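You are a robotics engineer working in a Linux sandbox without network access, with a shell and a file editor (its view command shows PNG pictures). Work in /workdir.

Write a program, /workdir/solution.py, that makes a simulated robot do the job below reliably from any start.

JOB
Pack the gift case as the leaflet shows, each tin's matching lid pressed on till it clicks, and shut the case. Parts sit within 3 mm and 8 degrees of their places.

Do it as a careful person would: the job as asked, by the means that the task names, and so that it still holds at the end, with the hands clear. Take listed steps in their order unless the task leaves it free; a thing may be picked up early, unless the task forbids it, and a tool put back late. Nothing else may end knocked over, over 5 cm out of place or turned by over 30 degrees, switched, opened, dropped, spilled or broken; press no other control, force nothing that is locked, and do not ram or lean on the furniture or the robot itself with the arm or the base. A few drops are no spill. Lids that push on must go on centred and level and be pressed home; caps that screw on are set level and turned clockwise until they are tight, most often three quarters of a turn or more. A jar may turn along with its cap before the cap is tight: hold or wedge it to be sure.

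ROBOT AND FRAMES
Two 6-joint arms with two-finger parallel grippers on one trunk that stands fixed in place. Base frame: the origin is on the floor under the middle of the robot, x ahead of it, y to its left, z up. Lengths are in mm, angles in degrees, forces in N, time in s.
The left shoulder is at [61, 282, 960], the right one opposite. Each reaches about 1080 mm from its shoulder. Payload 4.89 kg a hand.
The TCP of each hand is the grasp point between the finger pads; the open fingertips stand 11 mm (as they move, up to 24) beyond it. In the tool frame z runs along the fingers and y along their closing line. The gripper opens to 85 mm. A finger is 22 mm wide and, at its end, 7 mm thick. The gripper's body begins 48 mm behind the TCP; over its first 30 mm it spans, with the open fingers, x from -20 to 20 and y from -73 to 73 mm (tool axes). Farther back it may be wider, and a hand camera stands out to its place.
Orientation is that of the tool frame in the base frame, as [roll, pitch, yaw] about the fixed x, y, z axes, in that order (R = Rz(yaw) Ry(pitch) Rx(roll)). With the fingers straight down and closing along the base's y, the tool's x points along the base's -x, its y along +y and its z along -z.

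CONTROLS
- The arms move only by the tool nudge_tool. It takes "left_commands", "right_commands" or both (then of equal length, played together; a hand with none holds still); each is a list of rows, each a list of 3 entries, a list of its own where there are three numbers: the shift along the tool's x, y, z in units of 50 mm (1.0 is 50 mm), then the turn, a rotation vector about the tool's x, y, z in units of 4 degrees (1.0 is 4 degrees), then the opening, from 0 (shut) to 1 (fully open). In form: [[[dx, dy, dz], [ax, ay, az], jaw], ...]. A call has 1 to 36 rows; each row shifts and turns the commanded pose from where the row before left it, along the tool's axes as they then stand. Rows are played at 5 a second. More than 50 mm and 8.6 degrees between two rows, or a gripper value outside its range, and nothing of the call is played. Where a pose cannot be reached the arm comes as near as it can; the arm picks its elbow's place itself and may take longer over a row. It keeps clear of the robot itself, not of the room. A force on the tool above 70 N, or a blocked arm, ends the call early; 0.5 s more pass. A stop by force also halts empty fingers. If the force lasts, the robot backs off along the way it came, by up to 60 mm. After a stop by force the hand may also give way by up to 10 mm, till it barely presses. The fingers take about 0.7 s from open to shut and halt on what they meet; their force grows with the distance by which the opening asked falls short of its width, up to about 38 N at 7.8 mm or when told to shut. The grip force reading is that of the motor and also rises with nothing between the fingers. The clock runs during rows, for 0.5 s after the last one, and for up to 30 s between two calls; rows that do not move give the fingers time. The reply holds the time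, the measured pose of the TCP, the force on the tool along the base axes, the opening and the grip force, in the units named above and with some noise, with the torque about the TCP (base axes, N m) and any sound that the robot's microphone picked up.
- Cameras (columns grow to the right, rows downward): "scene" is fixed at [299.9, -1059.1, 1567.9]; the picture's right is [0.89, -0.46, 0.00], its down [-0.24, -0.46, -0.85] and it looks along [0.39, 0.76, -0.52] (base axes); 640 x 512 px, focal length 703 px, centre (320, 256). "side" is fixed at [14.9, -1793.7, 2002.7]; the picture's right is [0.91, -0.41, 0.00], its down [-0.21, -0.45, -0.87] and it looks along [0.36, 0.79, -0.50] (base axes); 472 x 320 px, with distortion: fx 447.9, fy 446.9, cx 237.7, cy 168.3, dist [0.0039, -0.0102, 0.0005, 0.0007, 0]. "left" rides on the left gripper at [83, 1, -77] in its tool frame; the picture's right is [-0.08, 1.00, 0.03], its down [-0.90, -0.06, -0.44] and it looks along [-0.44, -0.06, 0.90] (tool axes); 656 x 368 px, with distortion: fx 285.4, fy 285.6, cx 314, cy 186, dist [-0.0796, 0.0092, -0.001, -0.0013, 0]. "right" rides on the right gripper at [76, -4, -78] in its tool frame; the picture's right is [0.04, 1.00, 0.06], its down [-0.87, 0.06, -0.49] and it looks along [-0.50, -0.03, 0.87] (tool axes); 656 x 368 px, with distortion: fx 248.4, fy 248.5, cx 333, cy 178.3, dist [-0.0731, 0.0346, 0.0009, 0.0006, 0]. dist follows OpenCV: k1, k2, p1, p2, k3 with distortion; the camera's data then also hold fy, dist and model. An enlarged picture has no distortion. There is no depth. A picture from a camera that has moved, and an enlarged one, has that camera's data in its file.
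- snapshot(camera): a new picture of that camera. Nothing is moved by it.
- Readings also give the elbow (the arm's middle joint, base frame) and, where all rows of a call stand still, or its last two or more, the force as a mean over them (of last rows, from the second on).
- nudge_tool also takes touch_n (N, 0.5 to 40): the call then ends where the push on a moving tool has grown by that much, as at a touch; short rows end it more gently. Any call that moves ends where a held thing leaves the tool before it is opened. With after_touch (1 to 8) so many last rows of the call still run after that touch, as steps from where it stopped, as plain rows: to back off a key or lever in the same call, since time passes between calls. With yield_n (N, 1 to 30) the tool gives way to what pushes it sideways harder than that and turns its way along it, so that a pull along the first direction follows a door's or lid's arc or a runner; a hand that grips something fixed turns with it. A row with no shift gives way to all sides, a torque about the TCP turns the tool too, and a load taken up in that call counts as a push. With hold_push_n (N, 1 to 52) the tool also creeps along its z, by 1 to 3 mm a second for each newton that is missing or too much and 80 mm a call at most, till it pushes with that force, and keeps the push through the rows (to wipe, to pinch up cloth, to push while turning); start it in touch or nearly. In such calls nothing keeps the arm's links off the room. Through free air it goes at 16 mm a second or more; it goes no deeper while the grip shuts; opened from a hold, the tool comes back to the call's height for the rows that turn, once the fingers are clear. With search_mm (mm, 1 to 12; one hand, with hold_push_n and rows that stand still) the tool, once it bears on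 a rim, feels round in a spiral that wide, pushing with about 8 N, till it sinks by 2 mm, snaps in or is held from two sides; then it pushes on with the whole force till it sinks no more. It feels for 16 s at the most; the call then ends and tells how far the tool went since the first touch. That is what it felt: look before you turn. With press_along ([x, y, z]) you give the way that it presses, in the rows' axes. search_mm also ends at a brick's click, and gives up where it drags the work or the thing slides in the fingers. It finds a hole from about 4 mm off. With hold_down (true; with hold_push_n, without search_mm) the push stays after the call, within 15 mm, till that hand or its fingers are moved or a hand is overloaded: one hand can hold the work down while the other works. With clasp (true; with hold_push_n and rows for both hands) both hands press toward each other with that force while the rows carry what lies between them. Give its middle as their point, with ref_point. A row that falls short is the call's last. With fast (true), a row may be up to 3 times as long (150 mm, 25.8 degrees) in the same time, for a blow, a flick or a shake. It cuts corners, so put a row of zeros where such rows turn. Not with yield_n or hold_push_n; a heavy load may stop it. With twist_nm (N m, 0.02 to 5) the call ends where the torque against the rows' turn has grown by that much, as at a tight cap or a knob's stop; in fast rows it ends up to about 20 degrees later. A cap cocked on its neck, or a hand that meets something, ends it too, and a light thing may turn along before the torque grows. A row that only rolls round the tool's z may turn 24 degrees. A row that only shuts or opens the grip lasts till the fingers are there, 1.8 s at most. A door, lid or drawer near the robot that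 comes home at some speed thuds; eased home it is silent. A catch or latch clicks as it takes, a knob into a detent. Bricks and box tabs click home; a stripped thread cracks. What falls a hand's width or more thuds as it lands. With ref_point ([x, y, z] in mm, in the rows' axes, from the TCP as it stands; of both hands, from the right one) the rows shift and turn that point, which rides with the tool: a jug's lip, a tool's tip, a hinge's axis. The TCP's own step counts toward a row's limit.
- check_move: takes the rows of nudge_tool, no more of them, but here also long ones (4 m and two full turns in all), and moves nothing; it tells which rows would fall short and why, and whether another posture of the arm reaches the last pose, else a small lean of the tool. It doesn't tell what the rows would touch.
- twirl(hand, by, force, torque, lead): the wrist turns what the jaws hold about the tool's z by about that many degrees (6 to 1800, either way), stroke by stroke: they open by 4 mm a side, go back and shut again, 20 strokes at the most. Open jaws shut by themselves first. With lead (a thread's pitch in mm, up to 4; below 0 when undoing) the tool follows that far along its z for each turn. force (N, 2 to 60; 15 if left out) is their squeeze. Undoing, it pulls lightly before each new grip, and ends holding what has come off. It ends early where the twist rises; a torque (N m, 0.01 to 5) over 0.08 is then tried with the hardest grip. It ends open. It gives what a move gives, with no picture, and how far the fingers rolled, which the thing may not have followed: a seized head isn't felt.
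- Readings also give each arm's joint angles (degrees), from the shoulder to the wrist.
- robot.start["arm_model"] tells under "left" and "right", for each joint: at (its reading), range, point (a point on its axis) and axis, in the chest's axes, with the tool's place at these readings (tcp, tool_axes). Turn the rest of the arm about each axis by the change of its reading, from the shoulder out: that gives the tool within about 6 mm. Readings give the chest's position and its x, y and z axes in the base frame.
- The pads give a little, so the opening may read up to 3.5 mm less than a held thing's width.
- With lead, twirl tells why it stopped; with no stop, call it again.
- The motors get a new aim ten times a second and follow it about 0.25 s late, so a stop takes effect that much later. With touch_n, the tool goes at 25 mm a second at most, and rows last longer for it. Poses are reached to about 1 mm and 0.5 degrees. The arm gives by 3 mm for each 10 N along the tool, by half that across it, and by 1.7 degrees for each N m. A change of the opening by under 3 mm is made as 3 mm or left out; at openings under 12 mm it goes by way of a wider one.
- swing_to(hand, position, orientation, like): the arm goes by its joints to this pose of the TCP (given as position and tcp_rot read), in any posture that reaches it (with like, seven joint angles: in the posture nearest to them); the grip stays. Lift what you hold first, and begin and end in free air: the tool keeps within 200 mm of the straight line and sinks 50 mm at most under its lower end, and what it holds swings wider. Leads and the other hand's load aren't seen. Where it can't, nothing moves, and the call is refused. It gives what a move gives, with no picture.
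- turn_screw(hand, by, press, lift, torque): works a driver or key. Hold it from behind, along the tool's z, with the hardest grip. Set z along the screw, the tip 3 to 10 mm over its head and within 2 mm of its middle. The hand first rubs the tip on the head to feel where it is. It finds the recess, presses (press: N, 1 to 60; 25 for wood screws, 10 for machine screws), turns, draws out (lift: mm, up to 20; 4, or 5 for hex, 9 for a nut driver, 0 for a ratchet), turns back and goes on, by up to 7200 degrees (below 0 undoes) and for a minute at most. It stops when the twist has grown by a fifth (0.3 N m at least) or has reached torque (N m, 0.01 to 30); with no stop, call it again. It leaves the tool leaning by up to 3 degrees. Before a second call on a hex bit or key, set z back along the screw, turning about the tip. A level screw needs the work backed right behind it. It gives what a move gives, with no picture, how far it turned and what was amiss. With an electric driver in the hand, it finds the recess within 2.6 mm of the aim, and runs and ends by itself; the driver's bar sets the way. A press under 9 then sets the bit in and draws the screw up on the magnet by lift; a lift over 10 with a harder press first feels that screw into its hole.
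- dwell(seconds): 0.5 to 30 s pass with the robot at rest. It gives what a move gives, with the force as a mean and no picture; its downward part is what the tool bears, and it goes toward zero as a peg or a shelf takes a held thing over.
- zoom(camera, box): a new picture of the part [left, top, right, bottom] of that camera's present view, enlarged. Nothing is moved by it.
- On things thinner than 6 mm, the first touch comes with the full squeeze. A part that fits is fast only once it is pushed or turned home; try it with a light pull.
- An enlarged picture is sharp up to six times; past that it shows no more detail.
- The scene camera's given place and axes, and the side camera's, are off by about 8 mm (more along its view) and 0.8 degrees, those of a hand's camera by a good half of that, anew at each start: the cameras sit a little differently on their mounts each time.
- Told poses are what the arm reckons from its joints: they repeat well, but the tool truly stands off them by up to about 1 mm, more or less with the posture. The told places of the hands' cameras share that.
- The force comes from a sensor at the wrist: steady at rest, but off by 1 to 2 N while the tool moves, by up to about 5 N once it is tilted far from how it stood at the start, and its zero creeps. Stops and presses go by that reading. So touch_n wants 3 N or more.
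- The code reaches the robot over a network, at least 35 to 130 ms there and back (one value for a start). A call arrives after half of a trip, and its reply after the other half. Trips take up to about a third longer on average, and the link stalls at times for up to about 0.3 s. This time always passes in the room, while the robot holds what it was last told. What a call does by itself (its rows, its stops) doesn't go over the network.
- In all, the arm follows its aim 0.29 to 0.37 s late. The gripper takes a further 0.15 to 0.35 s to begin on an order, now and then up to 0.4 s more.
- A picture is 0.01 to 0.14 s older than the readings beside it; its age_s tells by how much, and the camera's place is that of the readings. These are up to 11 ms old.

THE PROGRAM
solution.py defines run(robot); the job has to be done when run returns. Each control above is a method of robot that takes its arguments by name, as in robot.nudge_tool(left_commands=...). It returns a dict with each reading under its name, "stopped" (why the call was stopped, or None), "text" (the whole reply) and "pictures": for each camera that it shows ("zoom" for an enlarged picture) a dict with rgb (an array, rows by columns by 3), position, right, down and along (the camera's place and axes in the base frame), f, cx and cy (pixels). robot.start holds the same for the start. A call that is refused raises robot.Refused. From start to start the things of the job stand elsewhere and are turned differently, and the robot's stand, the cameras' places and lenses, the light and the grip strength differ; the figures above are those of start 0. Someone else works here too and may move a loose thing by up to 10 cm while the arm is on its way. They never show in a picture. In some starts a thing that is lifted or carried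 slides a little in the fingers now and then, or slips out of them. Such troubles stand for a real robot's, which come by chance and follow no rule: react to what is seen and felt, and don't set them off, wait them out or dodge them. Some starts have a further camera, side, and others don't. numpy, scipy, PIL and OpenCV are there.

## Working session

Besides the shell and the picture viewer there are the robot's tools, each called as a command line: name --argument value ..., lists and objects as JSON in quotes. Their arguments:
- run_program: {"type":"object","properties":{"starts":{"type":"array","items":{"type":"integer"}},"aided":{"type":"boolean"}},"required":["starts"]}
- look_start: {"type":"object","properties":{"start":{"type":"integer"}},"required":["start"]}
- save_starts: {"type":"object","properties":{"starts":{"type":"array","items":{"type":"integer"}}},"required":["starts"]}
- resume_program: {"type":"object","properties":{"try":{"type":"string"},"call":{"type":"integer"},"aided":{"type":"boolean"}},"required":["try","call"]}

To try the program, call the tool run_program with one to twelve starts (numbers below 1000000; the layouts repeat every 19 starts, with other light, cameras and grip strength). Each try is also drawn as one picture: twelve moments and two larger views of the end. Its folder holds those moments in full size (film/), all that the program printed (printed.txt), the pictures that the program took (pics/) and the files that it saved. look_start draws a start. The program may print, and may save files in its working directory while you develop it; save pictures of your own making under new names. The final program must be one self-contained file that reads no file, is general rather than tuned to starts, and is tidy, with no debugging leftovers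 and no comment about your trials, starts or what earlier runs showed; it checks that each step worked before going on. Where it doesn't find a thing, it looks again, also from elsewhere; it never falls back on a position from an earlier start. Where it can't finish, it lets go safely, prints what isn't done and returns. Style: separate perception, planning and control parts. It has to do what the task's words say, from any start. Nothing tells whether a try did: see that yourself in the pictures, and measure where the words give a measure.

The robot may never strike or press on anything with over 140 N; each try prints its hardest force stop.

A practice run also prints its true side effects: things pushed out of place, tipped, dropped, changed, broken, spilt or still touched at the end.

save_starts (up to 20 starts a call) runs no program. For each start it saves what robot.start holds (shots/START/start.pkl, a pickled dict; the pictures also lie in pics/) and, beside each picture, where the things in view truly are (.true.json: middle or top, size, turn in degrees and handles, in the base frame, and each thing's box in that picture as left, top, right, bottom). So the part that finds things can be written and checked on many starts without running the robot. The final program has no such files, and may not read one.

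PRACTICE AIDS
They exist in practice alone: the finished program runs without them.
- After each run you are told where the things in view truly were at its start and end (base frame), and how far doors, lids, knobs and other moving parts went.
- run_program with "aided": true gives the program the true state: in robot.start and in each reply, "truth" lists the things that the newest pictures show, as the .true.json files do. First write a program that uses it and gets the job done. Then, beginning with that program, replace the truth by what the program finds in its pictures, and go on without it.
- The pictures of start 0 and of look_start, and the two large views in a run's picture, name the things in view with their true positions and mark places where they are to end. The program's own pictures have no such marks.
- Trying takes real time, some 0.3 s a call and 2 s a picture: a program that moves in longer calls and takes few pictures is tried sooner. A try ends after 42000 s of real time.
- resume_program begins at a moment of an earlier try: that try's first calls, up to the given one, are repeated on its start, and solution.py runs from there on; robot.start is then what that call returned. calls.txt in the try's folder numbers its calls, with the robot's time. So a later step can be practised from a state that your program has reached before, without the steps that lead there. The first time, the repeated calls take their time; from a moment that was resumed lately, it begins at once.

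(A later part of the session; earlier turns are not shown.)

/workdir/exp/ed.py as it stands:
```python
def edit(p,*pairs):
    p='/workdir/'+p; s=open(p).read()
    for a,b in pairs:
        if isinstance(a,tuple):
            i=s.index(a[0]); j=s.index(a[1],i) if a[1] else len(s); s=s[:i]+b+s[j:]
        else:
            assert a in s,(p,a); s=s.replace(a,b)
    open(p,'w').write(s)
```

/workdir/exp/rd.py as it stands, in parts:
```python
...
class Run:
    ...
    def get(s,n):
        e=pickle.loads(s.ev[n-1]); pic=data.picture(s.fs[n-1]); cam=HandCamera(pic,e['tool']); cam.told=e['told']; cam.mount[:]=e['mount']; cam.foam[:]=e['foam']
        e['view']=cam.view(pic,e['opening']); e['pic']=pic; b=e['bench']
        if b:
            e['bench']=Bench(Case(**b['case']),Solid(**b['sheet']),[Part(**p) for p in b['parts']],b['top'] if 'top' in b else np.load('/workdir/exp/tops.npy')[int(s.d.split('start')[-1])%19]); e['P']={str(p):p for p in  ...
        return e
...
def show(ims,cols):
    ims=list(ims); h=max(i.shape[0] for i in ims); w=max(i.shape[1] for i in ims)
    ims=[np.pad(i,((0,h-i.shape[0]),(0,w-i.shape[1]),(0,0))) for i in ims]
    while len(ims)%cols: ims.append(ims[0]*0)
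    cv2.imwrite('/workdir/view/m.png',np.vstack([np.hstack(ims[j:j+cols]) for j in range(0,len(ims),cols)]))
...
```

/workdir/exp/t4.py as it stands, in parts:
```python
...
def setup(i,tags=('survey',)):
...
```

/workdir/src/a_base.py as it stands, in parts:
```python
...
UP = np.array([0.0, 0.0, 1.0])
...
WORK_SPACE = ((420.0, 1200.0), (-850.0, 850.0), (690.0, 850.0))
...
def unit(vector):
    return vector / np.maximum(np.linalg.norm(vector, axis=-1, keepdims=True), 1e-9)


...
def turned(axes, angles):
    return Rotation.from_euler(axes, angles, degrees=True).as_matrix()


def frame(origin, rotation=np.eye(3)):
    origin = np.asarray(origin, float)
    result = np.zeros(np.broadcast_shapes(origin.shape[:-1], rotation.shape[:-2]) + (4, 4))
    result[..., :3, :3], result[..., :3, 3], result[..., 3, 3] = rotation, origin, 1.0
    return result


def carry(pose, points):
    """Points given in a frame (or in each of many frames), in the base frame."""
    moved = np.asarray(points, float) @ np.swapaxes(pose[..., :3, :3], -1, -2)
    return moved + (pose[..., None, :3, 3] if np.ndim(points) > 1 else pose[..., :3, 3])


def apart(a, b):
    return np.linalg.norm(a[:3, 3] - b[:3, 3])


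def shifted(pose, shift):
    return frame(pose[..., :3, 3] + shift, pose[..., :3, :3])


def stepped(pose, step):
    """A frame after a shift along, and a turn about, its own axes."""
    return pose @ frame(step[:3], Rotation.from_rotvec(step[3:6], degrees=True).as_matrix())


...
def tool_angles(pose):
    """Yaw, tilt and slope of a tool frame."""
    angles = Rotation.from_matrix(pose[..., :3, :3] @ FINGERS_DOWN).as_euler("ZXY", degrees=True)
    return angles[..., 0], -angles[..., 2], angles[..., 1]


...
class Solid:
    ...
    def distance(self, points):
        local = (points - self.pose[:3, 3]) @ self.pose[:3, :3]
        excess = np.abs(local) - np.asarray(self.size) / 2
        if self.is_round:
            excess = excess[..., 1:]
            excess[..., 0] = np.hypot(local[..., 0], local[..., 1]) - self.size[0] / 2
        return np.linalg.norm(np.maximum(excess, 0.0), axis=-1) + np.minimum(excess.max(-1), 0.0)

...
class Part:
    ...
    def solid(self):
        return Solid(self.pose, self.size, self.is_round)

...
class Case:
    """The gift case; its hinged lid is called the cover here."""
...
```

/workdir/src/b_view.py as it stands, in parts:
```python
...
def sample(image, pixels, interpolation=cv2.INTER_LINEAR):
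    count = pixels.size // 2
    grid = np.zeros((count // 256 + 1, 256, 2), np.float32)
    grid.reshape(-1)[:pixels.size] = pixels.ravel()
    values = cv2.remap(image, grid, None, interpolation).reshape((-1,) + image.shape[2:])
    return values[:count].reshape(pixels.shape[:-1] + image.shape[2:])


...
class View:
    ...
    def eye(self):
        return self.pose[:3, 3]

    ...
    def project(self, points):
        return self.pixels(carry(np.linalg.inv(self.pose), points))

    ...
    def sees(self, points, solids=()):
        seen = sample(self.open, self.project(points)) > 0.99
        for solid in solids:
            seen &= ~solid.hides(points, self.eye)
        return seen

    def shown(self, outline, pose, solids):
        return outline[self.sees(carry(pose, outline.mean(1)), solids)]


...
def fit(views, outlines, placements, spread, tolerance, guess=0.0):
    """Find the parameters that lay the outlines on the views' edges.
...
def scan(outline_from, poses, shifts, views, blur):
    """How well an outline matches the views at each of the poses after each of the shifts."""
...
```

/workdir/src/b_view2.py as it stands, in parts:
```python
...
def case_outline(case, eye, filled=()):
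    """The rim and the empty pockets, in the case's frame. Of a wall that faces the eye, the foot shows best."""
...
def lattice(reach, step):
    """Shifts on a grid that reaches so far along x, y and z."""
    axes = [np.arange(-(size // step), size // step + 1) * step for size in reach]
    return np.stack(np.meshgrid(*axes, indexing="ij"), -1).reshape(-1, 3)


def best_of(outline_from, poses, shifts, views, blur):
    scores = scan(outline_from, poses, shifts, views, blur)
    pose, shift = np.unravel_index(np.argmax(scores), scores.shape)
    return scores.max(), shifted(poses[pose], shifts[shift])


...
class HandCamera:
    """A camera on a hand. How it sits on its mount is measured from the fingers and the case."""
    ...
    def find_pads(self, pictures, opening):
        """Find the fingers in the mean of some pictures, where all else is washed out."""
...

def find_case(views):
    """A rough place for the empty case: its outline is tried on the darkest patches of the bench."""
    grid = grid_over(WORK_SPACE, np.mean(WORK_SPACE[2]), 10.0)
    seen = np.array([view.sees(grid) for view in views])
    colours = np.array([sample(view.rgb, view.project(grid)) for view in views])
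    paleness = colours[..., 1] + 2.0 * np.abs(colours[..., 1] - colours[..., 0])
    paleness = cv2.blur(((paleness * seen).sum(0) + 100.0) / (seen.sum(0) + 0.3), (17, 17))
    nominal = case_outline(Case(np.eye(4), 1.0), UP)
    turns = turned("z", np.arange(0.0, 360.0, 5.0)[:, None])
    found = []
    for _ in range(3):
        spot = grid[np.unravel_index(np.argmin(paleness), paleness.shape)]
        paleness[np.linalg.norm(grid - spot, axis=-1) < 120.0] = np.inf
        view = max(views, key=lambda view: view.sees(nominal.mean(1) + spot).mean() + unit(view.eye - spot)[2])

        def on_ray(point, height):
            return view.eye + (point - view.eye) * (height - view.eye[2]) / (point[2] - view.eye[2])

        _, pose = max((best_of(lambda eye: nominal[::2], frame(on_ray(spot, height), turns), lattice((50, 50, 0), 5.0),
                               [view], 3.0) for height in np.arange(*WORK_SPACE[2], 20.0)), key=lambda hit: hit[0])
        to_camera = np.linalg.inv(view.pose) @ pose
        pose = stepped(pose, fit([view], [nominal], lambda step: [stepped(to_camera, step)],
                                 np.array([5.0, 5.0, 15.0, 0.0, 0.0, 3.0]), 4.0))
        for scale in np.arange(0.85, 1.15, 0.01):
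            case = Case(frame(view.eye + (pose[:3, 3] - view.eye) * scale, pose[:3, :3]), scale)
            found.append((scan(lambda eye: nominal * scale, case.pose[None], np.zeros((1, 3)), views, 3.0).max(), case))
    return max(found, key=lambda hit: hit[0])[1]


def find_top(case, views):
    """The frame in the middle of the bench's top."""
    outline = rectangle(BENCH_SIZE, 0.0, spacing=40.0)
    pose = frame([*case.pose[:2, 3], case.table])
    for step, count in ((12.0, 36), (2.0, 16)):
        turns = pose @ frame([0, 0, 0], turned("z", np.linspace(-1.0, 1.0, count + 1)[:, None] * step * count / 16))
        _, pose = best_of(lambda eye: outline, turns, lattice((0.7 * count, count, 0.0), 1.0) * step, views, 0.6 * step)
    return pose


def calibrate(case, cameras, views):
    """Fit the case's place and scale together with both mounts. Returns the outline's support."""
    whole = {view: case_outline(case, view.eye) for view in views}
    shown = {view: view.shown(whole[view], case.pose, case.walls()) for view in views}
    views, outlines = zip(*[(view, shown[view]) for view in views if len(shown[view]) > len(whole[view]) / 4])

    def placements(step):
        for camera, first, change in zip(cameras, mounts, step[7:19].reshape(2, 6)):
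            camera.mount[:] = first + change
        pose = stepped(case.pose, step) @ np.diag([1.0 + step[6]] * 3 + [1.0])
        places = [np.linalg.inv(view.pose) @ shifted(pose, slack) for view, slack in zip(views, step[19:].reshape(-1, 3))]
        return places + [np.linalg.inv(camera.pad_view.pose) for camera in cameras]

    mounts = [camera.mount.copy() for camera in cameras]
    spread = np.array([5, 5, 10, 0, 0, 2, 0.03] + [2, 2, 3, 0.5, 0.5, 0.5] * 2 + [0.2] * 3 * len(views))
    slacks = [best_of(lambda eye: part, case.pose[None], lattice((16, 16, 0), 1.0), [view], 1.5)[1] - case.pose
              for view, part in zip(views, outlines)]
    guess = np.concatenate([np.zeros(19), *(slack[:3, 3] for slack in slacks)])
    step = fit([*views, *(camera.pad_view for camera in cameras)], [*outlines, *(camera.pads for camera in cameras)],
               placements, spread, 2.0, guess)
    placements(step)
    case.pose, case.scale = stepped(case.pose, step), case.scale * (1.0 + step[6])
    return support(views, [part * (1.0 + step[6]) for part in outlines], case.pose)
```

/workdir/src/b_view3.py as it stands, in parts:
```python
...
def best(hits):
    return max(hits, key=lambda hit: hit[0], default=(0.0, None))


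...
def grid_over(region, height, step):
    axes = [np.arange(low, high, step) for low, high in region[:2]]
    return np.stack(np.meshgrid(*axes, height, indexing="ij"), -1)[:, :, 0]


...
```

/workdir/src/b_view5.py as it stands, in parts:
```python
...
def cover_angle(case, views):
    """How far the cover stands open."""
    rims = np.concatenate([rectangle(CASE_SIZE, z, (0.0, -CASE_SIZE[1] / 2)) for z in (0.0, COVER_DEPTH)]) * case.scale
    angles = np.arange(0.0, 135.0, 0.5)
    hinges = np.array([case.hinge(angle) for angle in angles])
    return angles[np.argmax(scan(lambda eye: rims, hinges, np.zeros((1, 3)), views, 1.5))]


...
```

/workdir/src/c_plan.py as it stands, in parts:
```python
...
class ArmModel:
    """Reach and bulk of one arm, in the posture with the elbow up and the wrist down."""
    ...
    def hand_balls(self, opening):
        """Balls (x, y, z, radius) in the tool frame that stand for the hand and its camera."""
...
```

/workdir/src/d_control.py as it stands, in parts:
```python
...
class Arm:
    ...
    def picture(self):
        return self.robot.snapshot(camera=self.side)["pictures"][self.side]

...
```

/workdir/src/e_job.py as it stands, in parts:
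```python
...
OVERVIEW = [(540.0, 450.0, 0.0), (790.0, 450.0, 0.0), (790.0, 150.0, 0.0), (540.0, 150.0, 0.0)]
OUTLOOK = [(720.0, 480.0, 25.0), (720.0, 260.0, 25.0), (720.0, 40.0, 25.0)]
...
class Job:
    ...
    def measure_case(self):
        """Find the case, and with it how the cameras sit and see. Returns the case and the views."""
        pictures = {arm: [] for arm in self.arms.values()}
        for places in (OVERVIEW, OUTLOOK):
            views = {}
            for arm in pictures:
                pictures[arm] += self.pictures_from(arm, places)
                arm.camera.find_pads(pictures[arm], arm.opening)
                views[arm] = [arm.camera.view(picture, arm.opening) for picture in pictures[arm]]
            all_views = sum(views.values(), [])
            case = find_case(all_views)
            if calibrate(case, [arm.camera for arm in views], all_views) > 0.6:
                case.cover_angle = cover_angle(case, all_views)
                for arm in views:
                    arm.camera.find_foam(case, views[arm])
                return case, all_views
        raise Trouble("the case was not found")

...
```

View /workdir/runs/019_start33/film.png

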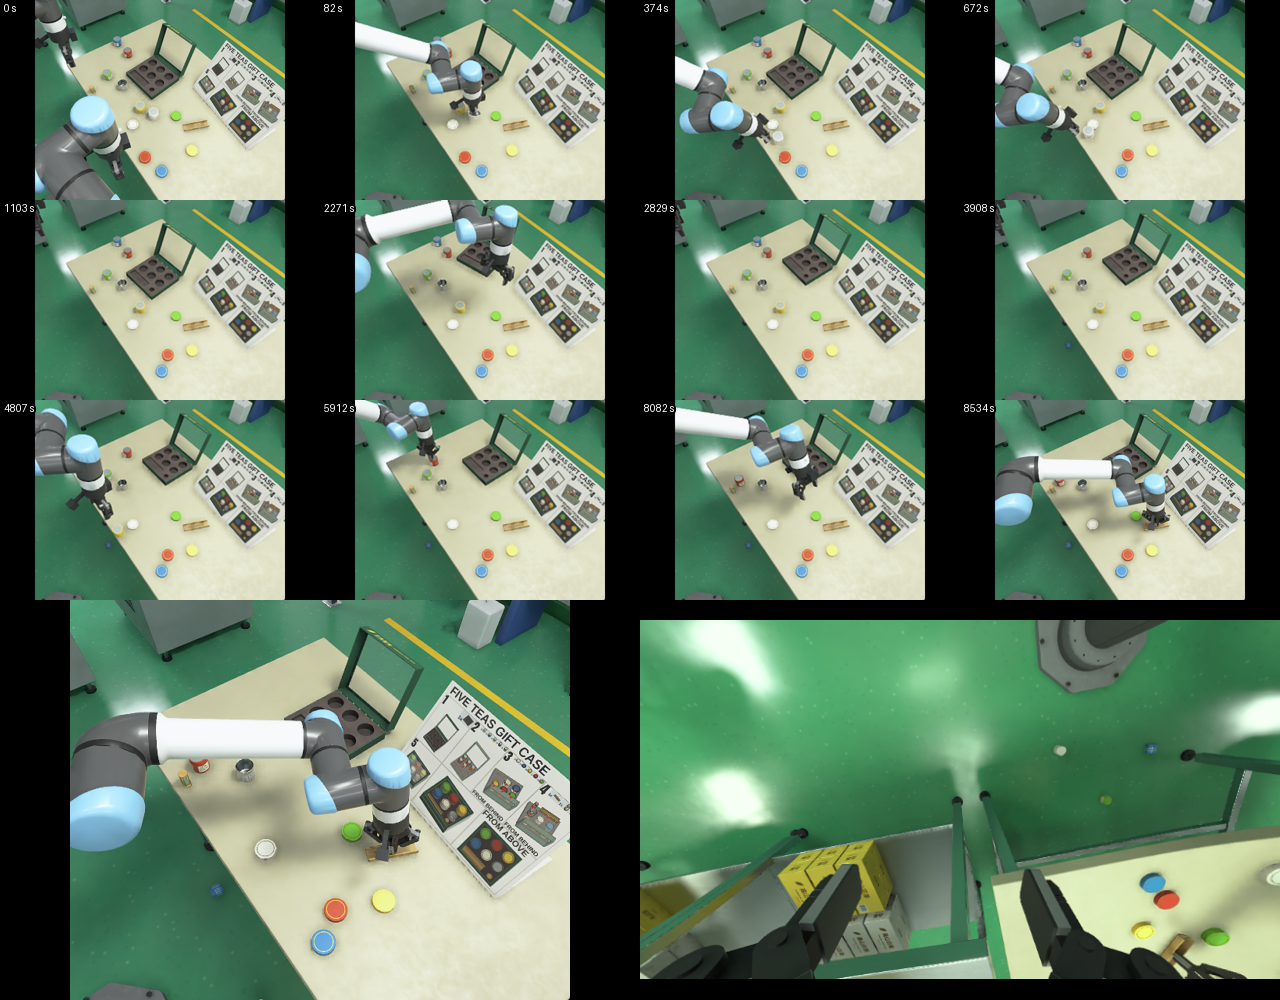

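```bash
cd /workdir && cp solution.py exp/good_019.py && head -90 runs/019_start33/log.txt | cut -c1-170
```

```text
1/0     l 5 [ 503.1  420.6 1079.6] F [ 0.1  0.2 -0.4] w 85.10  
2/0     r 6 [ 558.1  -52.5 1080. ] F [ 0.2 -0.2 -0.5] w 85.10  
3/0     r 19 [ 429.8 -569.6 1080.6] F [0.  0.3 0.2] w 85.10  
4/0     l 5 [ 540.   450.2 1080.3] F [-0.6  0.1  0.1] w 85.10  
6/1     l 11 [ 790.4  450.1 1080.4] F [-0.7  0.5  0. ] w 85.10  
8/2     l 12 [ 789.9  150.1 1080.4] F [0.1 0.7 0.4] w 85.10  
10/3     l 11 [ 540.5  149.9 1079.1] F [ 0.3 -0.1 -0.1] w 85.10  
12/4     l 16 [ 429.7  569.9 1080.7] F [0.2 0.  0. ] w 85.10  
13/4     r 8 [ 540.  -449.3 1079. ] F [-0.6  0.   0. ] w 85.10  
15/5     r 11 [ 789.2 -449.9 1080.4] F [-0.1  0.4  0.2] w 85.10  
17/6     r 12 [ 790.2 -150.5 1079.4] F [-0.4 -0.7 -0.1] w 85.10  
19/7     r 11 [ 539.9 -149.9 1080.5] F [0.7 0.2 0.2] w 85.10  
20/8 calibrate 0.62 [899.9 420.9 771.6] 1.01
20/8 cover 0.00
20/8 leaflet 0.96
20/8 on_bench blue tin 0.62 [750.8 732.4 766.6] [0. 0. 1.]
20/8 on_bench yellow tin 0.59 [723.5 235.5 766.5] [0. 0. 1.]
20/8 on_bench red tin 0.61 [780.7 616.7 766.6] [0. 0. 1.]
20/8 on_bench green tin 0.59 [627.6 498.  766.5] [0. 0. 1.]
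20/8 on_bench blue lid 0.77 [705.  -80.1 749.3] [ 0.  0. -1.]
20/8 on_bench yellow lid 0.77 [862.5 -48.5 749.4] [0. 0. 1.]
20/8 on_bench red lid 0.77 [660.2   0.7 749.3] [ 0.  0. -1.]
20/8 on_bench green lid 0.74 [870.6 136.1 749.5] [0. 0. 1.]
20/8 on_bench wooden scoop 0.50 [934.4  52.3 752.5] [0. 0. 1.]
20/8 on_bench wooden timer 0.43 [530.8 429.7 768.5] [0. 0. 1.]
20/8 on_bench steel infuser 0.57 [683.3 399.4 765.6] [0. 0. 1.]
20/8 on_bench white tin 0.58 [769.7 178.4 766.7] [ 0.  0. -1.]
20/8 on_bench white lid 0.63 [661.3 169.5 749.2] [ 0.  0. -1.]
20/8 DRAG white tin
21/8     r 16 [ 429.6 -569.6 1079.3] F [0.  0.5 0. ] w 85.10  
22/8     l 2 [ 429.7  569.8 1080.6] F [-0.1 -0.1  0.4] w 0.00  
23/8     l 20 [730.3 132.  875.7] F [-0.4  0.3  0.4] w 0.00  
24/8     l 17 touch=6.0 [762.6 169.4 818.6] F [-0.3  0.1  0.2] w 0.00  
25/8     l 7 touch=6.0 [762.4 169.4 813.6] F [0.2 0.2 1.3] w 0.00 stopped in row 6 (left hand): the force on th 
26/8     l 20 hold_=5.0 [730.9 133.2 813.5] F [1.5 1.7 5.4] w 0.00  
27/8     l 3 [730.2 132.3 828.2] F [ 0.2  0.2 -0.3] w 0.00  
28/8     l 2 [730.5 132.3 830.3] F [ 0.1  0.2 -0.5] w 0.00  
28/8 FIND white tin
29/8     l 2 [730.7 133.  830.6] F [-0.3  0.  -0.4] w 85.10  
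30/8     l 3 [730.8 133.  864.5] F [ 0.   0.  -0.4] w 85.10  
31/8     l 15 [739.  173.8 987.6] F [ 0.1  0.1 -0.3] w 85.10  
33/9     l 19 [703.9 142.5 987.6] F [0.3 0.6 0.3] w 85.10  
34/10 on_bench white tin 0.62 [738.2 142.  766.7] [ 0.  0. -1.]
34/10 on_bench white tin 0.27 [738.3 141.1 766.6] [-0.9 -0.4 -0. ]
34/10 on_things white tin 0.30 [659.  169.7 771.9] [ 0.  0. -1.]
34/10 on_things white tin 0.29 [658.9 170.4 787.1] [ 0.2  0.5 -0.9]
35/10     l 19 [731.  191.  878.3] F [ 0.4 -0.1  0.7] w 85.10  
37/11     l 19 [690.1 134.1 878.2] F [0.2 0.5 0.2] w 85.10  
38/12 on_bench white tin 0.57 [737.8 142.8 767. ] [0. 0. 1.]
38/12 on_bench white tin 0.35 [737.2 142.4 766.6] [-0.9 -0.3 -0. ]
38/12 on_things white tin 0.00 False False
38/12 on_things white tin 0.00 False False
38/12 DRAG white tin
39/12     l 2 [690.1 134.1 878.3] F [0.2 0.6 0.2] w 0.00  
40/12     l 7 [697.   96.1 877.1] F [0.  0.6 0. ] w 0.00  
41/12     l 17 touch=6.0 [730.8 134.1 817.6] F [0.2 0.4 0.2] w 0.00  
42/12     l 6 touch=6.0 [730.8 133.9 813.6] F [0.2 0.2 1.3] w 0.00 stopped in row 6 (left hand): the force on th 
43/12     l 20 hold_=5.0 [698.9  97.4 813.5] F [1.6 1.9 5.7] w 0.00  
44/12     l 3 [697.6  96.7 828.3] F [ 0.4  0.3 -0.3] w 0.00  
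45/12     l 2 [698.8  97.2 830.3] F [-0.1  0.3 -0.3] w 0.00  
45/12 FIND white tin
46/12     l 2 [698.8  97.2 830.3] F [ 0.   0.2 -0.3] w 84.70  
47/12     l 5 [699.2  96.8 864.5] F [ 0.1  0.1 -0.3] w 84.70  
48/12     l 19 [707.8 139.1 987.8] F [ 0.4  0.3 -0.3] w 84.70  
50/13     l 18 [671.1 107.1 988.9] F [ 0.8  0.2 -0.3] w 84.70  
51/14 on_bench white tin 0.65 [706.7 105.9 766.7] [ 0.  0. -1.]
51/14 on_bench white tin 0.29 [706.2 108.1 766.5] [1.  0.1 0. ]
51/14 on_things white tin 0.26 [662.5 172.5 772.9] [0. 0. 1.]
51/14 on_things white tin 0.32 [663.4 174.2 786.9] [-0.1 -0.2 -1. ]
52/14     l 19 [699.4 155.5 877.8] F [ 0.8 -0.2  0.4] w 84.70  
54/15     l 18 [657.3  98.1 878.3] F [0.6 0.5 0.5] w 84.70  
55/16 on_bench white tin 0.60 [706.1 106.4 767.2] [0. 0. 1.]
55/16 on_bench white tin 0.34 [705.7 106.1 766.6] [-1.  -0.3 -0. ]
55/16 on_things white tin 0.00 False False
55/16 on_things white tin 0.00 False False
55/16 DRAG white tin
56/16     l 2 [657.3  98.1 878.3] F [0.4 0.3 0.5] w 0.00  
57/16     l 7 [648.   86.2 877.1] F [ 0.5  0.3 -0.2] w 0.00  
58/16     l 17 touch=6.0 [695.  102.8 817.7] F [ 0.4 -0.1  0.4] w 0.00  
59/16     l 6 touch=6.0 [695.6 101.3 813.4] F [ 0.1 -0.1  0.7] w 0.00 stopped in row 6 (left hand): the force on th 
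60/16     l 20 hold_=5.0 [650.1  84.5 813.5] F [2.1 0.7 4.1] w 0.00  
61/16     l 3 [648.8  84.6 828.9] F [ 0.1  0.4 -0.2] w 0.00  
61/16 FIND white tin
62/16     l 2 [648.8  84.6 828.8] F [ 0.1  0.5 -0.3] w 85.10  
63/16     l 5 [649.4  84.4 863.7] F [ 0.1  0.2 -0.2] w 85.10  
64/16     l 18 [661.3 123.8 989.3] F [ 0.1 -0.1 -0.5] w 85.10  
66/17     l 19 [624.7  91.5 988.4] F [0.5 0.3 0. ] w 85.10  
67/18 on_bench white tin 0.57 [661.2  89.2 766.7] [ 0.  0. -1.]
67/18 on_bench white tin 0.26 [661.4  89.  766.6] [1.  0.3 0. ]
67/18 on_things white tin 0.42 [657.4 172.1 773. ] [ 0.  0. -1.]
```

```bash
cd /workdir; grep -h calibrate runs/01[689]_*/log.txt | cut -d' ' -f3 | tr '\n' ' '; cat exp/rd.py; cat exp/t4.py | head -30; ls runs/019_start33 runs/019_start33/pics | head -30; du -sh runs; df -h . | tail -1
```

```text
0.89 0.88 0.82 0.86 0.80 0.83 0.86 0.77 0.85 0.89 0.84 0.88 0.85 0.86 0.89 0.62 """replay pictures of a logged run"""
from dev import *
import pickle
class Run:
    def __init__(s,name):
        s.d=glob.glob('/workdir/runs/'+name)[0]; s.ev=pickle.load(open(s.d+'/ev.pkl','rb'))
        s.fs=sorted([f for f in glob.glob(s.d+'/pics/*.png') if '/000_' not in f],key=lambda f:int(f.split('/')[-1].split('_')[0]))
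    def get(s,n):
        e=pickle.loads(s.ev[n-1]); pic=data.picture(s.fs[n-1]); cam=HandCamera(pic,e['tool']); cam.told=e['told']; cam.mount[:]=e['mount']; cam.foam[:]=e['foam']
        e['view']=cam.view(pic,e['opening']); e['pic']=pic; b=e['bench']
        if b:
            e['bench']=Bench(Case(**b['case']),Solid(**b['sheet']),[Part(**p) for p in b['parts']],b['top'] if 'top' in b else np.load('/workdir/exp/tops.npy')[int(s.d.split('start')[-1])%19]); e['P']={str(p):p for p in e['bench'].parts}
        return e
    def lines(s): return open(s.d+'/log.txt').read().split('\n')
def show(ims,cols):
    ims=list(ims); h=max(i.shape[0] for i in ims); w=max(i.shape[1] for i in ims)
    ims=[np.pad(i,((0,h-i.shape[0]),(0,w-i.shape[1]),(0,0))) for i in ims]
    while len(ims)%cols: ims.append(ims[0]*0)
    cv2.imwrite('/workdir/view/m.png',np.vstack([np.hstack(ims[j:j+cols]) for j in range(0,len(ims),cols)]))
if __name__=='__main__':
    r=Run(sys.argv[1]); print(len(r.ev),len(r.fs)); ims=[]
    for n in map(int,sys.argv[3:]):
        im=cv2.imread(r.fs[n-1]); cv2.putText(im,str(n),(5,20),0,.7,(255,0,255),2); ims.append(im)
    show(ims,int(sys.argv[2]))
from dev import *
import pickle
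def setup(i,tags=('survey',)):
    L=data.load(i); T=data.truths(L)
    cams={}
    for side in('left','right'):
        ls=[l for l in L if l['side']==side and l['tag']=='survey']
        cams[side]=HandCamera(ls[0]['pic'],ls[0]['tool']); cams[side].find_pads([l['pic'] for l in ls],np.mean([l['opening'] for l in ls]))
    for l in L: 
        if l['tag'] in tags: l['view']=cams[l['side']].view(l['pic'],l['opening'])
    return L,T,cams
if __name__=='__main__':
  out={}
  for i in range(19):
    t=time.time(); L,T,cams=setup(i,('survey','case')); tc=true_case(T); t1=time.time()
    V=[l['view'] for l in L if l['tag']=='survey']
    def err(c): return np.r_[c.pose[:3,3]-tc.pose[:3,3],wrap(heading_of(c.pose[:3,0])-heading_of(tc.pose[:3,0])),100*(c.scale/tc.scale-1)]
    case=find_case(V); e0=err(case); t2=time.time()
    s=calibrate(case,list(cams.values()),V); e1=err(case); m1=np.r_[cams['left'].mount,cams['right'].mount]; t3=time.time()
    out[i]=(case.pose.copy(),case.scale,m1)
    s2=calibrate(case,list(cams.values()),[l['view'] for l in L if 'view' in l]); m2=np.r_[cams['left'].mount,cams['right'].mount]
    out[i]+=(case.pose.copy(),case.scale,m2)
    print(i,np.round(e0,1),e1,err(case),'%.2f %.2f'%(s,s2),np.round(m2-m1,1),'%.1f %.1f %.1f'%(t1-t,t2-t1,t3-t2))
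  pickle.dump(out,open('calib.pkl','wb'))
runs/019_start33:
calls.txt
ev.pkl
film
film.png
log.txt
pics
printed.txt
solution.py

runs/019_start33/pics:
000_left.json
000_left.png
000_right.json
000_right.png
000_scene.json
000_scene.png
000_side.json
000_side.png
006_left.json
006_left.png
008_left.json
008_left.png
011_left.json
011_left.png
013_left.json
013_left.png
017_right.json
017_right.png
020_right.json
1.9G	runs
/dev/vda        252G  3.3G   78G   5% /
```

```bash
cd /workdir/exp && export OMP_NUM_THREADS=1 OPENBLAS_NUM_THREADS=1 && python - <<'EOF'
from ed import edit
edit('src/b_view2.py',(('def find_case(views):','def find_top('),'''def dark_spots(views, count):
    """The middles of the darkest patches of the work space, which are about as large as the case."""
    grid = grid_over(WORK_SPACE, np.mean(WORK_SPACE[2]), 10.0)
    seen = np.array([view.sees(grid) for view in views])
    colours = np.array([sample(view.rgb, view.project(grid)) for view in views])
    paleness = colours[..., 1] + 2.0 * np.abs(colours[..., 1] - colours[..., 0])
    paleness = cv2.blur(((paleness * seen).sum(0) + 100.0) / (seen.sum(0) + 0.3), (17, 17))
    for _ in range(count):
        spot = grid[np.unravel_index(np.argmin(paleness), paleness.shape)]
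        paleness[np.linalg.norm(grid - spot, axis=-1) < 120.0] = np.inf
        yield spot


def case_guesses(spot, views):
    """Scores and rough places of the empty case near a spot. Its pockets alone would fit in each quarter turn."""
    nominal = case_outline(Case(np.eye(4), 1.0), UP)
    view = max(views, key=lambda view: view.sees(nominal.mean(1) + spot).mean() + unit(view.eye - spot)[2])
    ray = (spot - view.eye) / (spot[2] - view.eye[2])
    middles = [view.eye + ray * (height - view.eye[2]) for height in np.arange(*WORK_SPACE[2], 15.0)]
    for turns in np.split(turned("z", np.arange(0.0, 360.0, 4.0)[:, None]), 6):
        _, pose = best(best_of(lambda eye: nominal[::2], frame(middle, turns), lattice((70, 70, 0), 5.0), [view], 3.0)
                       for middle in middles)
        to_camera = np.linalg.inv(view.pose) @ pose
        pose = stepped(pose, fit([view], [nominal], lambda step: [stepped(to_camera, step)],
                                 np.array([5.0, 5.0, 15.0, 0.0, 0.0, 3.0]), 4.0))
        cases = [Case(frame(view.eye + (pose[:3, 3] - view.eye) * scale, pose[:3, :3]), scale)
                 for scale in np.arange(0.85, 1.15, 0.01)]
        yield best((scan(lambda eye: nominal * case.scale, case.pose[None], np.zeros((1, 3)), views, 3.0).max(), case)
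                   for case in cases)


def find_case(cameras, views):
    """The support and the place of the empty case. The cameras' mounts are fitted along with it."""
    guesses = [guess for spot in dark_spots(views, 3) for guess in case_guesses(spot, views)]
    first_mounts, hits = [camera.mount.copy() for camera in cameras], []
    for _, case in sorted(guesses, key=lambda guess: -guess[0])[:4]:
        hits.append((calibrate(case, cameras, views), case, [camera.mount.copy() for camera in cameras]))
        set_mounts(cameras, first_mounts)
    match, case, mounts = best(hits)
    set_mounts(cameras, mounts)
    return match, case


def set_mounts(cameras, mounts):
    for camera, mount in zip(cameras, mounts):
        camera.mount[:] = mount


'''),
('''    views, outlines = zip(*[(view, shown[view]) for view in views if len(shown[view]) > len(whole[view]) / 4])
''','''    views = [view for view in views if len(shown[view]) > len(whole[view]) / 4]
    outlines = [shown[view] for view in views]
    if not views:
        return 0.0
'''),
('''        for camera, first, change in zip(cameras, mounts, step[7:19].reshape(2, 6)):
            camera.mount[:] = first + change
''','''        set_mounts(cameras, mounts + step[7:19].reshape(2, 6))
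'''),
('''        places = [np.linalg.inv(view.pose) @ shifted(pose, slack) for view, slack in zip(views, step[19:].reshape(-1, 3))]
        return places + [np.linalg.inv(camera.pad_view.pose) for camera in cameras]
''','''        places = np.linalg.inv([view.pose for view in views]) @ shifted(pose, step[19:].reshape(-1, 3))
        return [*places, *(np.linalg.inv(camera.pad_view.pose) for camera in cameras)]
'''),
('mounts = [camera.mount.copy() for camera in cameras]\n    spread','mounts = np.array([camera.mount for camera in cameras])\n    spread'))
edit('src/e_job.py',('''            case = find_case(all_views)
            if calibrate(case, [arm.camera for arm in views], all_views) > 0.6:
''','''            match, case = find_case([arm.camera for arm in views], all_views)
            if match > enough:
'''),('for places in (OVERVIEW, OUTLOOK):\n            views = {}','for places, enough in ((OVERVIEW, 0.72), (OUTLOOK, 0.62)):\n            views = {}'))
EOF
cat > sv.py <<'EOF'
"""survey picture sets"""
from rd import *
import t4
def sets(pats):
    for p in pats:
        if p.isdigit() and len(p)<3:
            L,T,cams=t4.setup(int(p)); yield p,cams,{h:[l['view'] for l in L if l['tag']=='survey' and l['side']==h] for h in cams}
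            continue
        for d in sorted(glob.glob('/workdir/runs/'+p+'*')):
            r=Run(os.path.basename(d)); E=[pickle.loads(e) for e in r.ev[:8]]; cams={}; V={}
            for h in('left','right'):
                es=[(e,data.picture(f)) for e,f in zip(E,r.fs) if e['side']==h]
                c=cams[h]=HandCamera(es[0][1],es[0][0]['tool']); c.find_pads([p for _,p in es],es[0][0]['opening']); V[h]=[c.view(p,e['opening']) for e,p in es]
            yield d.split('start')[-1],cams,V
EOF
cat > t28.py <<'EOF'
"""find_case margins"""
from sv import *
import dev
G=vars(dev); old=G['calibrate']; H=[]
def cal(case,*a): m=old(case,*a); H.append((m,case)); return m
G['calibrate']=cal
for k,cams,V in sets(sys.argv[1:]):
    H.clear(); t=time.time(); V=sum(V.values(),[]); m,case=find_case(list(cams.values()),V)
    print(k,' '.join('%.2f%s'%(a,'*'*int(apart(c.pose,case.pose)<4)) for a,c in H),cover_angle(case,V),'%.0fs'%(time.time()-t),flush=True)
EOF
(python t28.py 0 1 2 3 4 5 6 7 8 9 10 11 12 13 14 15 16 17 18 > /tmp/a.txt 2>&1 &  python t28.py 019 018 016 > /tmp/b.txt 2>&1; wait); paste /tmp/a.txt /tmp/b.txt
```

```text
0 0.88* 0.62 0.41 0.41 109.5 14s	Traceback (most recent call last):
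1 0.87* 0.64 0.39 0.41 109.5 14s	  File "/workdir/exp/t28.py", line 7, in <module>
2 0.78* 0.56 0.56 0.41 110.0 14s	    for k,cams,V in sets(sys.argv[1:]):
3 0.88* 0.61 0.33 0.29 110.0 13s	                    ~~~~^^^^^^^^^^^^^^
4 0.79* 0.44 0.44 0.27 110.0 14s	  File "/workdir/exp/sv.py", line 10, in sets
5 0.80* 0.48 0.47 0.78* 110.5 14s	    r=Run(os.path.basename(d)); E=[pickle.loads(e) for e in r.ev[:8]]; cams={}; V={}
6 0.89* 0.61 0.30 0.39 110.0 14s	          ^^
7 0.76* 0.55 0.37 0.37 110.0 14s	NameError: name 'os' is not defined. Did you forget to import 'os'?
8 0.84* 0.54 0.38 0.35 110.5 14s	
9 0.84* 0.49 0.49 0.24 110.0 14s	
10 0.89* 0.89* 0.56 0.57 110.5 15s	
11 0.79* 0.57 0.79* 0.33 110.0 14s	
12 0.87* 0.59 0.59 0.37 110.5 14s	
13 0.86* 0.49 0.49 0.49 110.0 14s	
14 0.89* 0.64 0.35 0.42 110.0 14s	
15 0.85* 0.85* 0.56 0.56 110.5 14s	
16 0.84* 0.48 0.48 0.25 110.5 16s	
17 0.87* 0.87* 0.60 0.60 110.5 15s	
18 0.87* 0.61 0.61 0.42 110.0 16s	
```

```bash
cd /workdir/exp && export OMP_NUM_THREADS=1 OPENBLAS_NUM_THREADS=1 && sed -i 's/^import t4/import t4,os/' sv.py && sed -i 's/(OUTLOOK, 0.62)/(OUTLOOK, 0.66)/' ../src/e_job.py && (python t28.py 019 > /tmp/a.txt 2>&1 &  python t28.py 018 016 > /tmp/b.txt 2>&1; wait); paste /tmp/a.txt /tmp/b.txt; cd ..; exp/lg 019_start31 'TAKE steel' 42 all | cut -c1-150
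```

```text
26 0.85* 0.63 0.63 0.36 110.0 15s	20 0.86* 0.64 0.40 0.36 109.5 15s
27 0.89* 0.61 0.41 0.31 110.0 15s	21 0.80* 0.56 0.56 0.40 110.0 16s
28 0.84* 0.49 0.30 0.37 110.5 15s	22 0.83* 0.60 0.28 0.37 110.0 15s
29 0.88* 0.88* 0.56 0.56 110.5 16s	23 0.86* 0.49 0.49 0.21 110.0 16s
30 0.85* 0.61 0.61 0.33 110.0 15s	24 0.77* 0.76* 0.45 0.45 110.5 15s
31 0.86* 0.59 0.59 0.40 110.5 16s	0 0.88* 0.62 0.38 0.41 109.5 16s
32 0.89* 0.54 0.54 0.40 110.0 15s	12 0.87* 0.58 0.58 0.34 110.5 16s
33 0.88* 0.62 0.62 0.40 109.5 15s	2 0.78* 0.56 0.56 0.35 110.0 15s
291/68 TAKE steel infuser right [ 649.1 -109.1 762.6] [19.9 -0. 0. ] way [ 0. 0. 61.1] to [ 709.3 -187.2 795.3] cost 3
292/68 l 27 [ 433.4 570.6 1082.9] F [ 0. -0.3 -0.4] w 28.00 
293/68 l 2 [ 430.5 570.2 1079.6] F [-0.1 -0.6 0.1] w 28.00 
294/68 r 2 [ 431.8 -571. 1080.9] F [ 0.7 0.7 -0.2] w 58.40 
295/68 r 20 [ 649.1 -109.1 850. ] F [-0.2 0.1 0. ] w 58.40 
296/69 seen is_there steel infuser 0.54 [-0.3 1.1 -0. ] [ 0. 0. -0.2]
297/69 r 14 touch=6.0 [ 648.8 -108.1 789.3] F [0.1 0.8 0.5] w 58.40 
298/70 seen is_there steel infuser 0.55 [ 0.1 -1. -0. ] [0. 0. 0.]
299/70 r 2 [ 648.9 -108.1 789.5] F [0.6 1.1 0.5] w 42.40 
300/70 r 16 [ 709.7 -186.8 829.5] F [ 0.1 0.7 -0.4] w 42.40 
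301/71 hold steel infuser 0.60 [-1.4 -0.1 1.8] [-0. -0.5 -0. ]
301/71 case 0.69 [ 0.3 0.8 -0.1] 0.02
301/71 case 0.69 [ 0.3 0.8 -0.1] 0.02
302/71 r 3 touch=6.0 [ 709.3 -186.4 821.2] F [0.3 0.6 0.3] w 42.40 
303/71 r 2 [ 709.2 -186.5 819.8] F [0. 0.7 0.1] w 42.40 
304/71 r 2 [ 709.2 -186.5 819.9] F [0.4 0.5 0.3] w 42.40 
305/71 r 2 [ 708.3 -186.7 820.8] F [ 0.7 0.6 -0.2] w 42.40 
306/71 r 14 touch=6.0 [ 709.3 -186.6 811. ] F [ 1.4 1. -0.4] w 42.40 stop 6 (right hand): the force on t 
307/71 r 3 [ 708.5 -187.3 828.5] F [ 0. 0.5 -0.4] w 42.40 
308/71 r 6 [ 708.8 -186.4 831.9] F [ 0.2 0.5 -0.6] w 42.40 
309/72 hold steel infuser 0.60 [-0.2 -0.1 0.5] [-0. 0.9 0. ]
309/72 case 0.64 [-0.4 -0.3 -0. ] 0.13
309/72 case 0.64 [-0.4 -0.5 -0.1] 0.08
310/72 r 4 touch=6.0 [ 707.8 -186.9 821.1] F [0.2 0.5 0. ] w 42.40 
311/72 r 2 [ 707.8 -187. 821.1] F [ 0.5 1. -0.3] w 42.40 
312/72 r 2 [ 707.8 -187. 821. ] F [ 0.1 0.5 -0.2] w 42.40 
313/72 r 14 touch=6.0 [ 708.7 -187.2 810.3] F [1. 1. 0.2] w 42.40 stop 7 (right hand): the force on t 
314/72 r 3 [ 708.3 -187.1 828.9] F [-0.2 0.4 -1. ] w 42.40 
314/72 TROUBLE it does not go into its place
314/72 WITHDRAW
315/72 r 20 [741.9 0. 804.5] F [-0.2 -0.2 -0.4] w 42.40 
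316/72 r 8 touch=6.0 [742.2 0.1 791.6] F [0.1 0.9 0.9] w 42.40 stop 7 (right hand): the force on t 
317/72 r 2 [742.2 0.1 791.6] F [0.2 0.7 0.2] w 48.30 
318/72 r 3 [742.3 -0. 824.7] F [ 0. 0.5 -0.7] w 48.30 
318/72 FIND steel infuser
319/72 r 5 [742.2 -0.1 863. ] F [-0.2 0.4 -0.7] w 48.30 
320/72 r 24 [ 429.2 -570.8 1078.1] F [ 0.6 1. -0.6] w 48.30 
321/72 l 2 [ 430.5 570.2 1079.6] F [-0.4 -0.1 -0.2] w 85.10 
322/72 l 23 [765.4 -3.3 992.2] F [-0.1 0.1 0.2] w 85.10 
324/73 l 18 [747.6 22.3 991.7] F [-0.2 -0.1 0. ] w 85.10 
325/74 on_bench steel infuser 0.45 [740.8 -1. 762.8] [0. 0. 1.]
325/74 on_bench steel infuser 0.20 [743. -0.5 763.7] [0. 1. 0.]
```

```bash
cd /workdir/exp && export OMP_NUM_THREADS=1 && sed -n '/^33[5-9]\//,$p' ../runs/019_start31/log.txt | tr -s ' ' | head -34 | cut -c1-140; sed -n 1,40p dev.py | grep -n "def " ; python - <<'EOF'
from rd import *
r=Run('019_start31'); ims=[]
for n in (71,72):
    e=r.get(n); print(np.array(tool_angles(e['tool'])), [ (str(p),round(float(p.solid().distance(carry(shifted(e['tool'],[0,0,811-e['tool'][2,3]]),ArmModel.hand_balls(type('A',(),dict(camera=e['told'])),e['opening'])[:18,:3]*s)).min()),1)) for p in e['bench'].parts[5:12] for s in ([1,1,1],[1,-1,1])])
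    ims.append(cv2.imread(r.fs[n-1]))
show(ims,2)
EOF
```

```text
336/77 r 19 [ 751. -226.1 996.6] F [0.4 1.1 0. ] w 85.10 
337/78 case 0.55 [-1.3 -0.7 0.1] 0.25
337/78 case 0.56 [-1.4 -0.8 0.1] 0.44
337/78 seen is_there white lid 0.65 [ 0.2 -0.3 0.1] [0. 0. 0.]
337/78 seen is_there blue lid 0.59 [-0.3 0.4 0.1] [ 0. 0. -0.]
337/78 seen is_there yellow lid 0.68 [0.2 0.3 0.1] [ 0. 0. -0.]
337/78 seen is_there red lid 0.65 [0.2 1. 0.1] [0. 0. 0.]
337/78 seen is_there green lid 0.56 [ 0.9 -0.7 0.1] [0. 0. 0.]
337/78 seen is_there wooden scoop 0.56 [ 0.5 -0.6 0.1] [ 0. 0. -0.3]
337/78 seen is_there wooden timer 0.70 [-0.7 -0.4 0. ] [0. 0. 0.]
337/78 TAKE steel infuser left [740.4 -0.9 762.9] [-20. -0. 0.] way [ 0. 0. 60.7] to [ 707.6 -187.9 795.2] cost 34
338/78 r 18 [ 430.8 -570.8 1080.5] F [ 0.9 1.3 -0.2] w 85.10 
339/78 l 2 [ 430.2 570.2 1079.3] F [-0.4 0.1 -0.2] w 59.20 
340/78 l 24 [742.1 -1. 851.7] F [-0.2 -0.1 -0.3] w 59.20 
341/79 seen is_there steel infuser 0.52 [ 0. -0.2 -0. ] [ 0. 0. -0.1]
342/79 l 2 [740.8 -1.2 850.9] F [0. 0.3 0.1] w 59.20 
343/79 l 14 touch=6.0 [740.5 -1. 789.8] F [-0.1 -0.1 0.2] w 59.20 
344/80 seen is_there steel infuser 0.57 [-0.4 -0.1 -0.1] [ 0. 0. -0.]
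345/80 l 2 [740.5 -1. 789.9] F [0.1 0.1 0.2] w 41.90 
346/80 l 32 [ 707.1 -187. 829.5] F [-0.1 0.3 -0.2] w 41.60 
347/81 hold steel infuser 0.61 [-1.4 0. 2. ] [-0. -1. -0.]
347/81 case 0.68 [-0.2 -0.5 -0.4] 0.02
347/81 case 0.68 [-0.2 -0.6 -0.3] -0.03
348/81 l 3 touch=6.0 [ 707.9 -188.7 821.4] F [0.2 0.3 0.1] w 41.60 
349/81 l 2 [ 708. -188.9 820.2] F [-0.1 -0.1 -0.1] w 41.60 
350/81 l 2 [ 708. -188.9 820.3] F [-0.1 0.2 -0.4] w 41.60 
351/81 l 2 [ 708. -188.9 820.3] F [-0.1 0. -0.3] w 41.60 
352/81 l 14 touch=6.0 [ 707.9 -188.9 795. ] F [-0.1 -0.1 1.2] w 41.60 stopped in row 14 (left hand): the force on t 
353/81 l 2 [ 707.9 -188.9 795. ] F [0.1 0. 0.2] w 48.80 
354/81 l 5 [ 707.8 -189.1 847.2] F [ 0. 0. -0.2] w 48.80 
355/82 seen is_there steel infuser 0.58 [ 0.8 -0.6 0. ] [ 0. 0. -0.]
355/82 REVIEW
356/82 l 28 [ 429. 570.7 1078.5] F [-0.1 0.1 -0.4] w 48.80 
357/82 r 18 [ 752.4 -208.9 996.4] F [-0.3 0. -0.6] w 85.10 
6:def true_case(T):
8:def draw(view,outlines,k=2,box=None,col=(0,0,255)):
15:def crop(view,outlines,centre,half,size=260):
[15.1 -0.5 -0.1] [('white lid', 46.6), ('white lid', 12.3), ('blue lid', 105.6), ('blue lid', 69.7), ('yellow lid', 50.2), ('yellow lid', 8.0), ('red lid', 83.8), ('red lid', 28.5), ('green lid', 129.1), ('green lid', 77.1), ('wooden scoop', 42.9), ('wooden scoop', 50.3), ('wooden timer', 9.9), ('wooden timer', 57.3)]
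[24.9 -0.6  0.1] [('white lid', 50.6), ('white lid', 8.5), ('blue lid', 110.1), ('blue lid', 67.1), ('yellow lid', 46.5), ('yellow lid', 11.8), ('red lid', 84.0), ('red lid', 28.8), ('green lid', 132.0), ('green lid', 77.5), ('wooden scoop', 48.1), ('wooden scoop', 47.3), ('wooden timer', 16.4), ('wooden timer', 54.4)]
```

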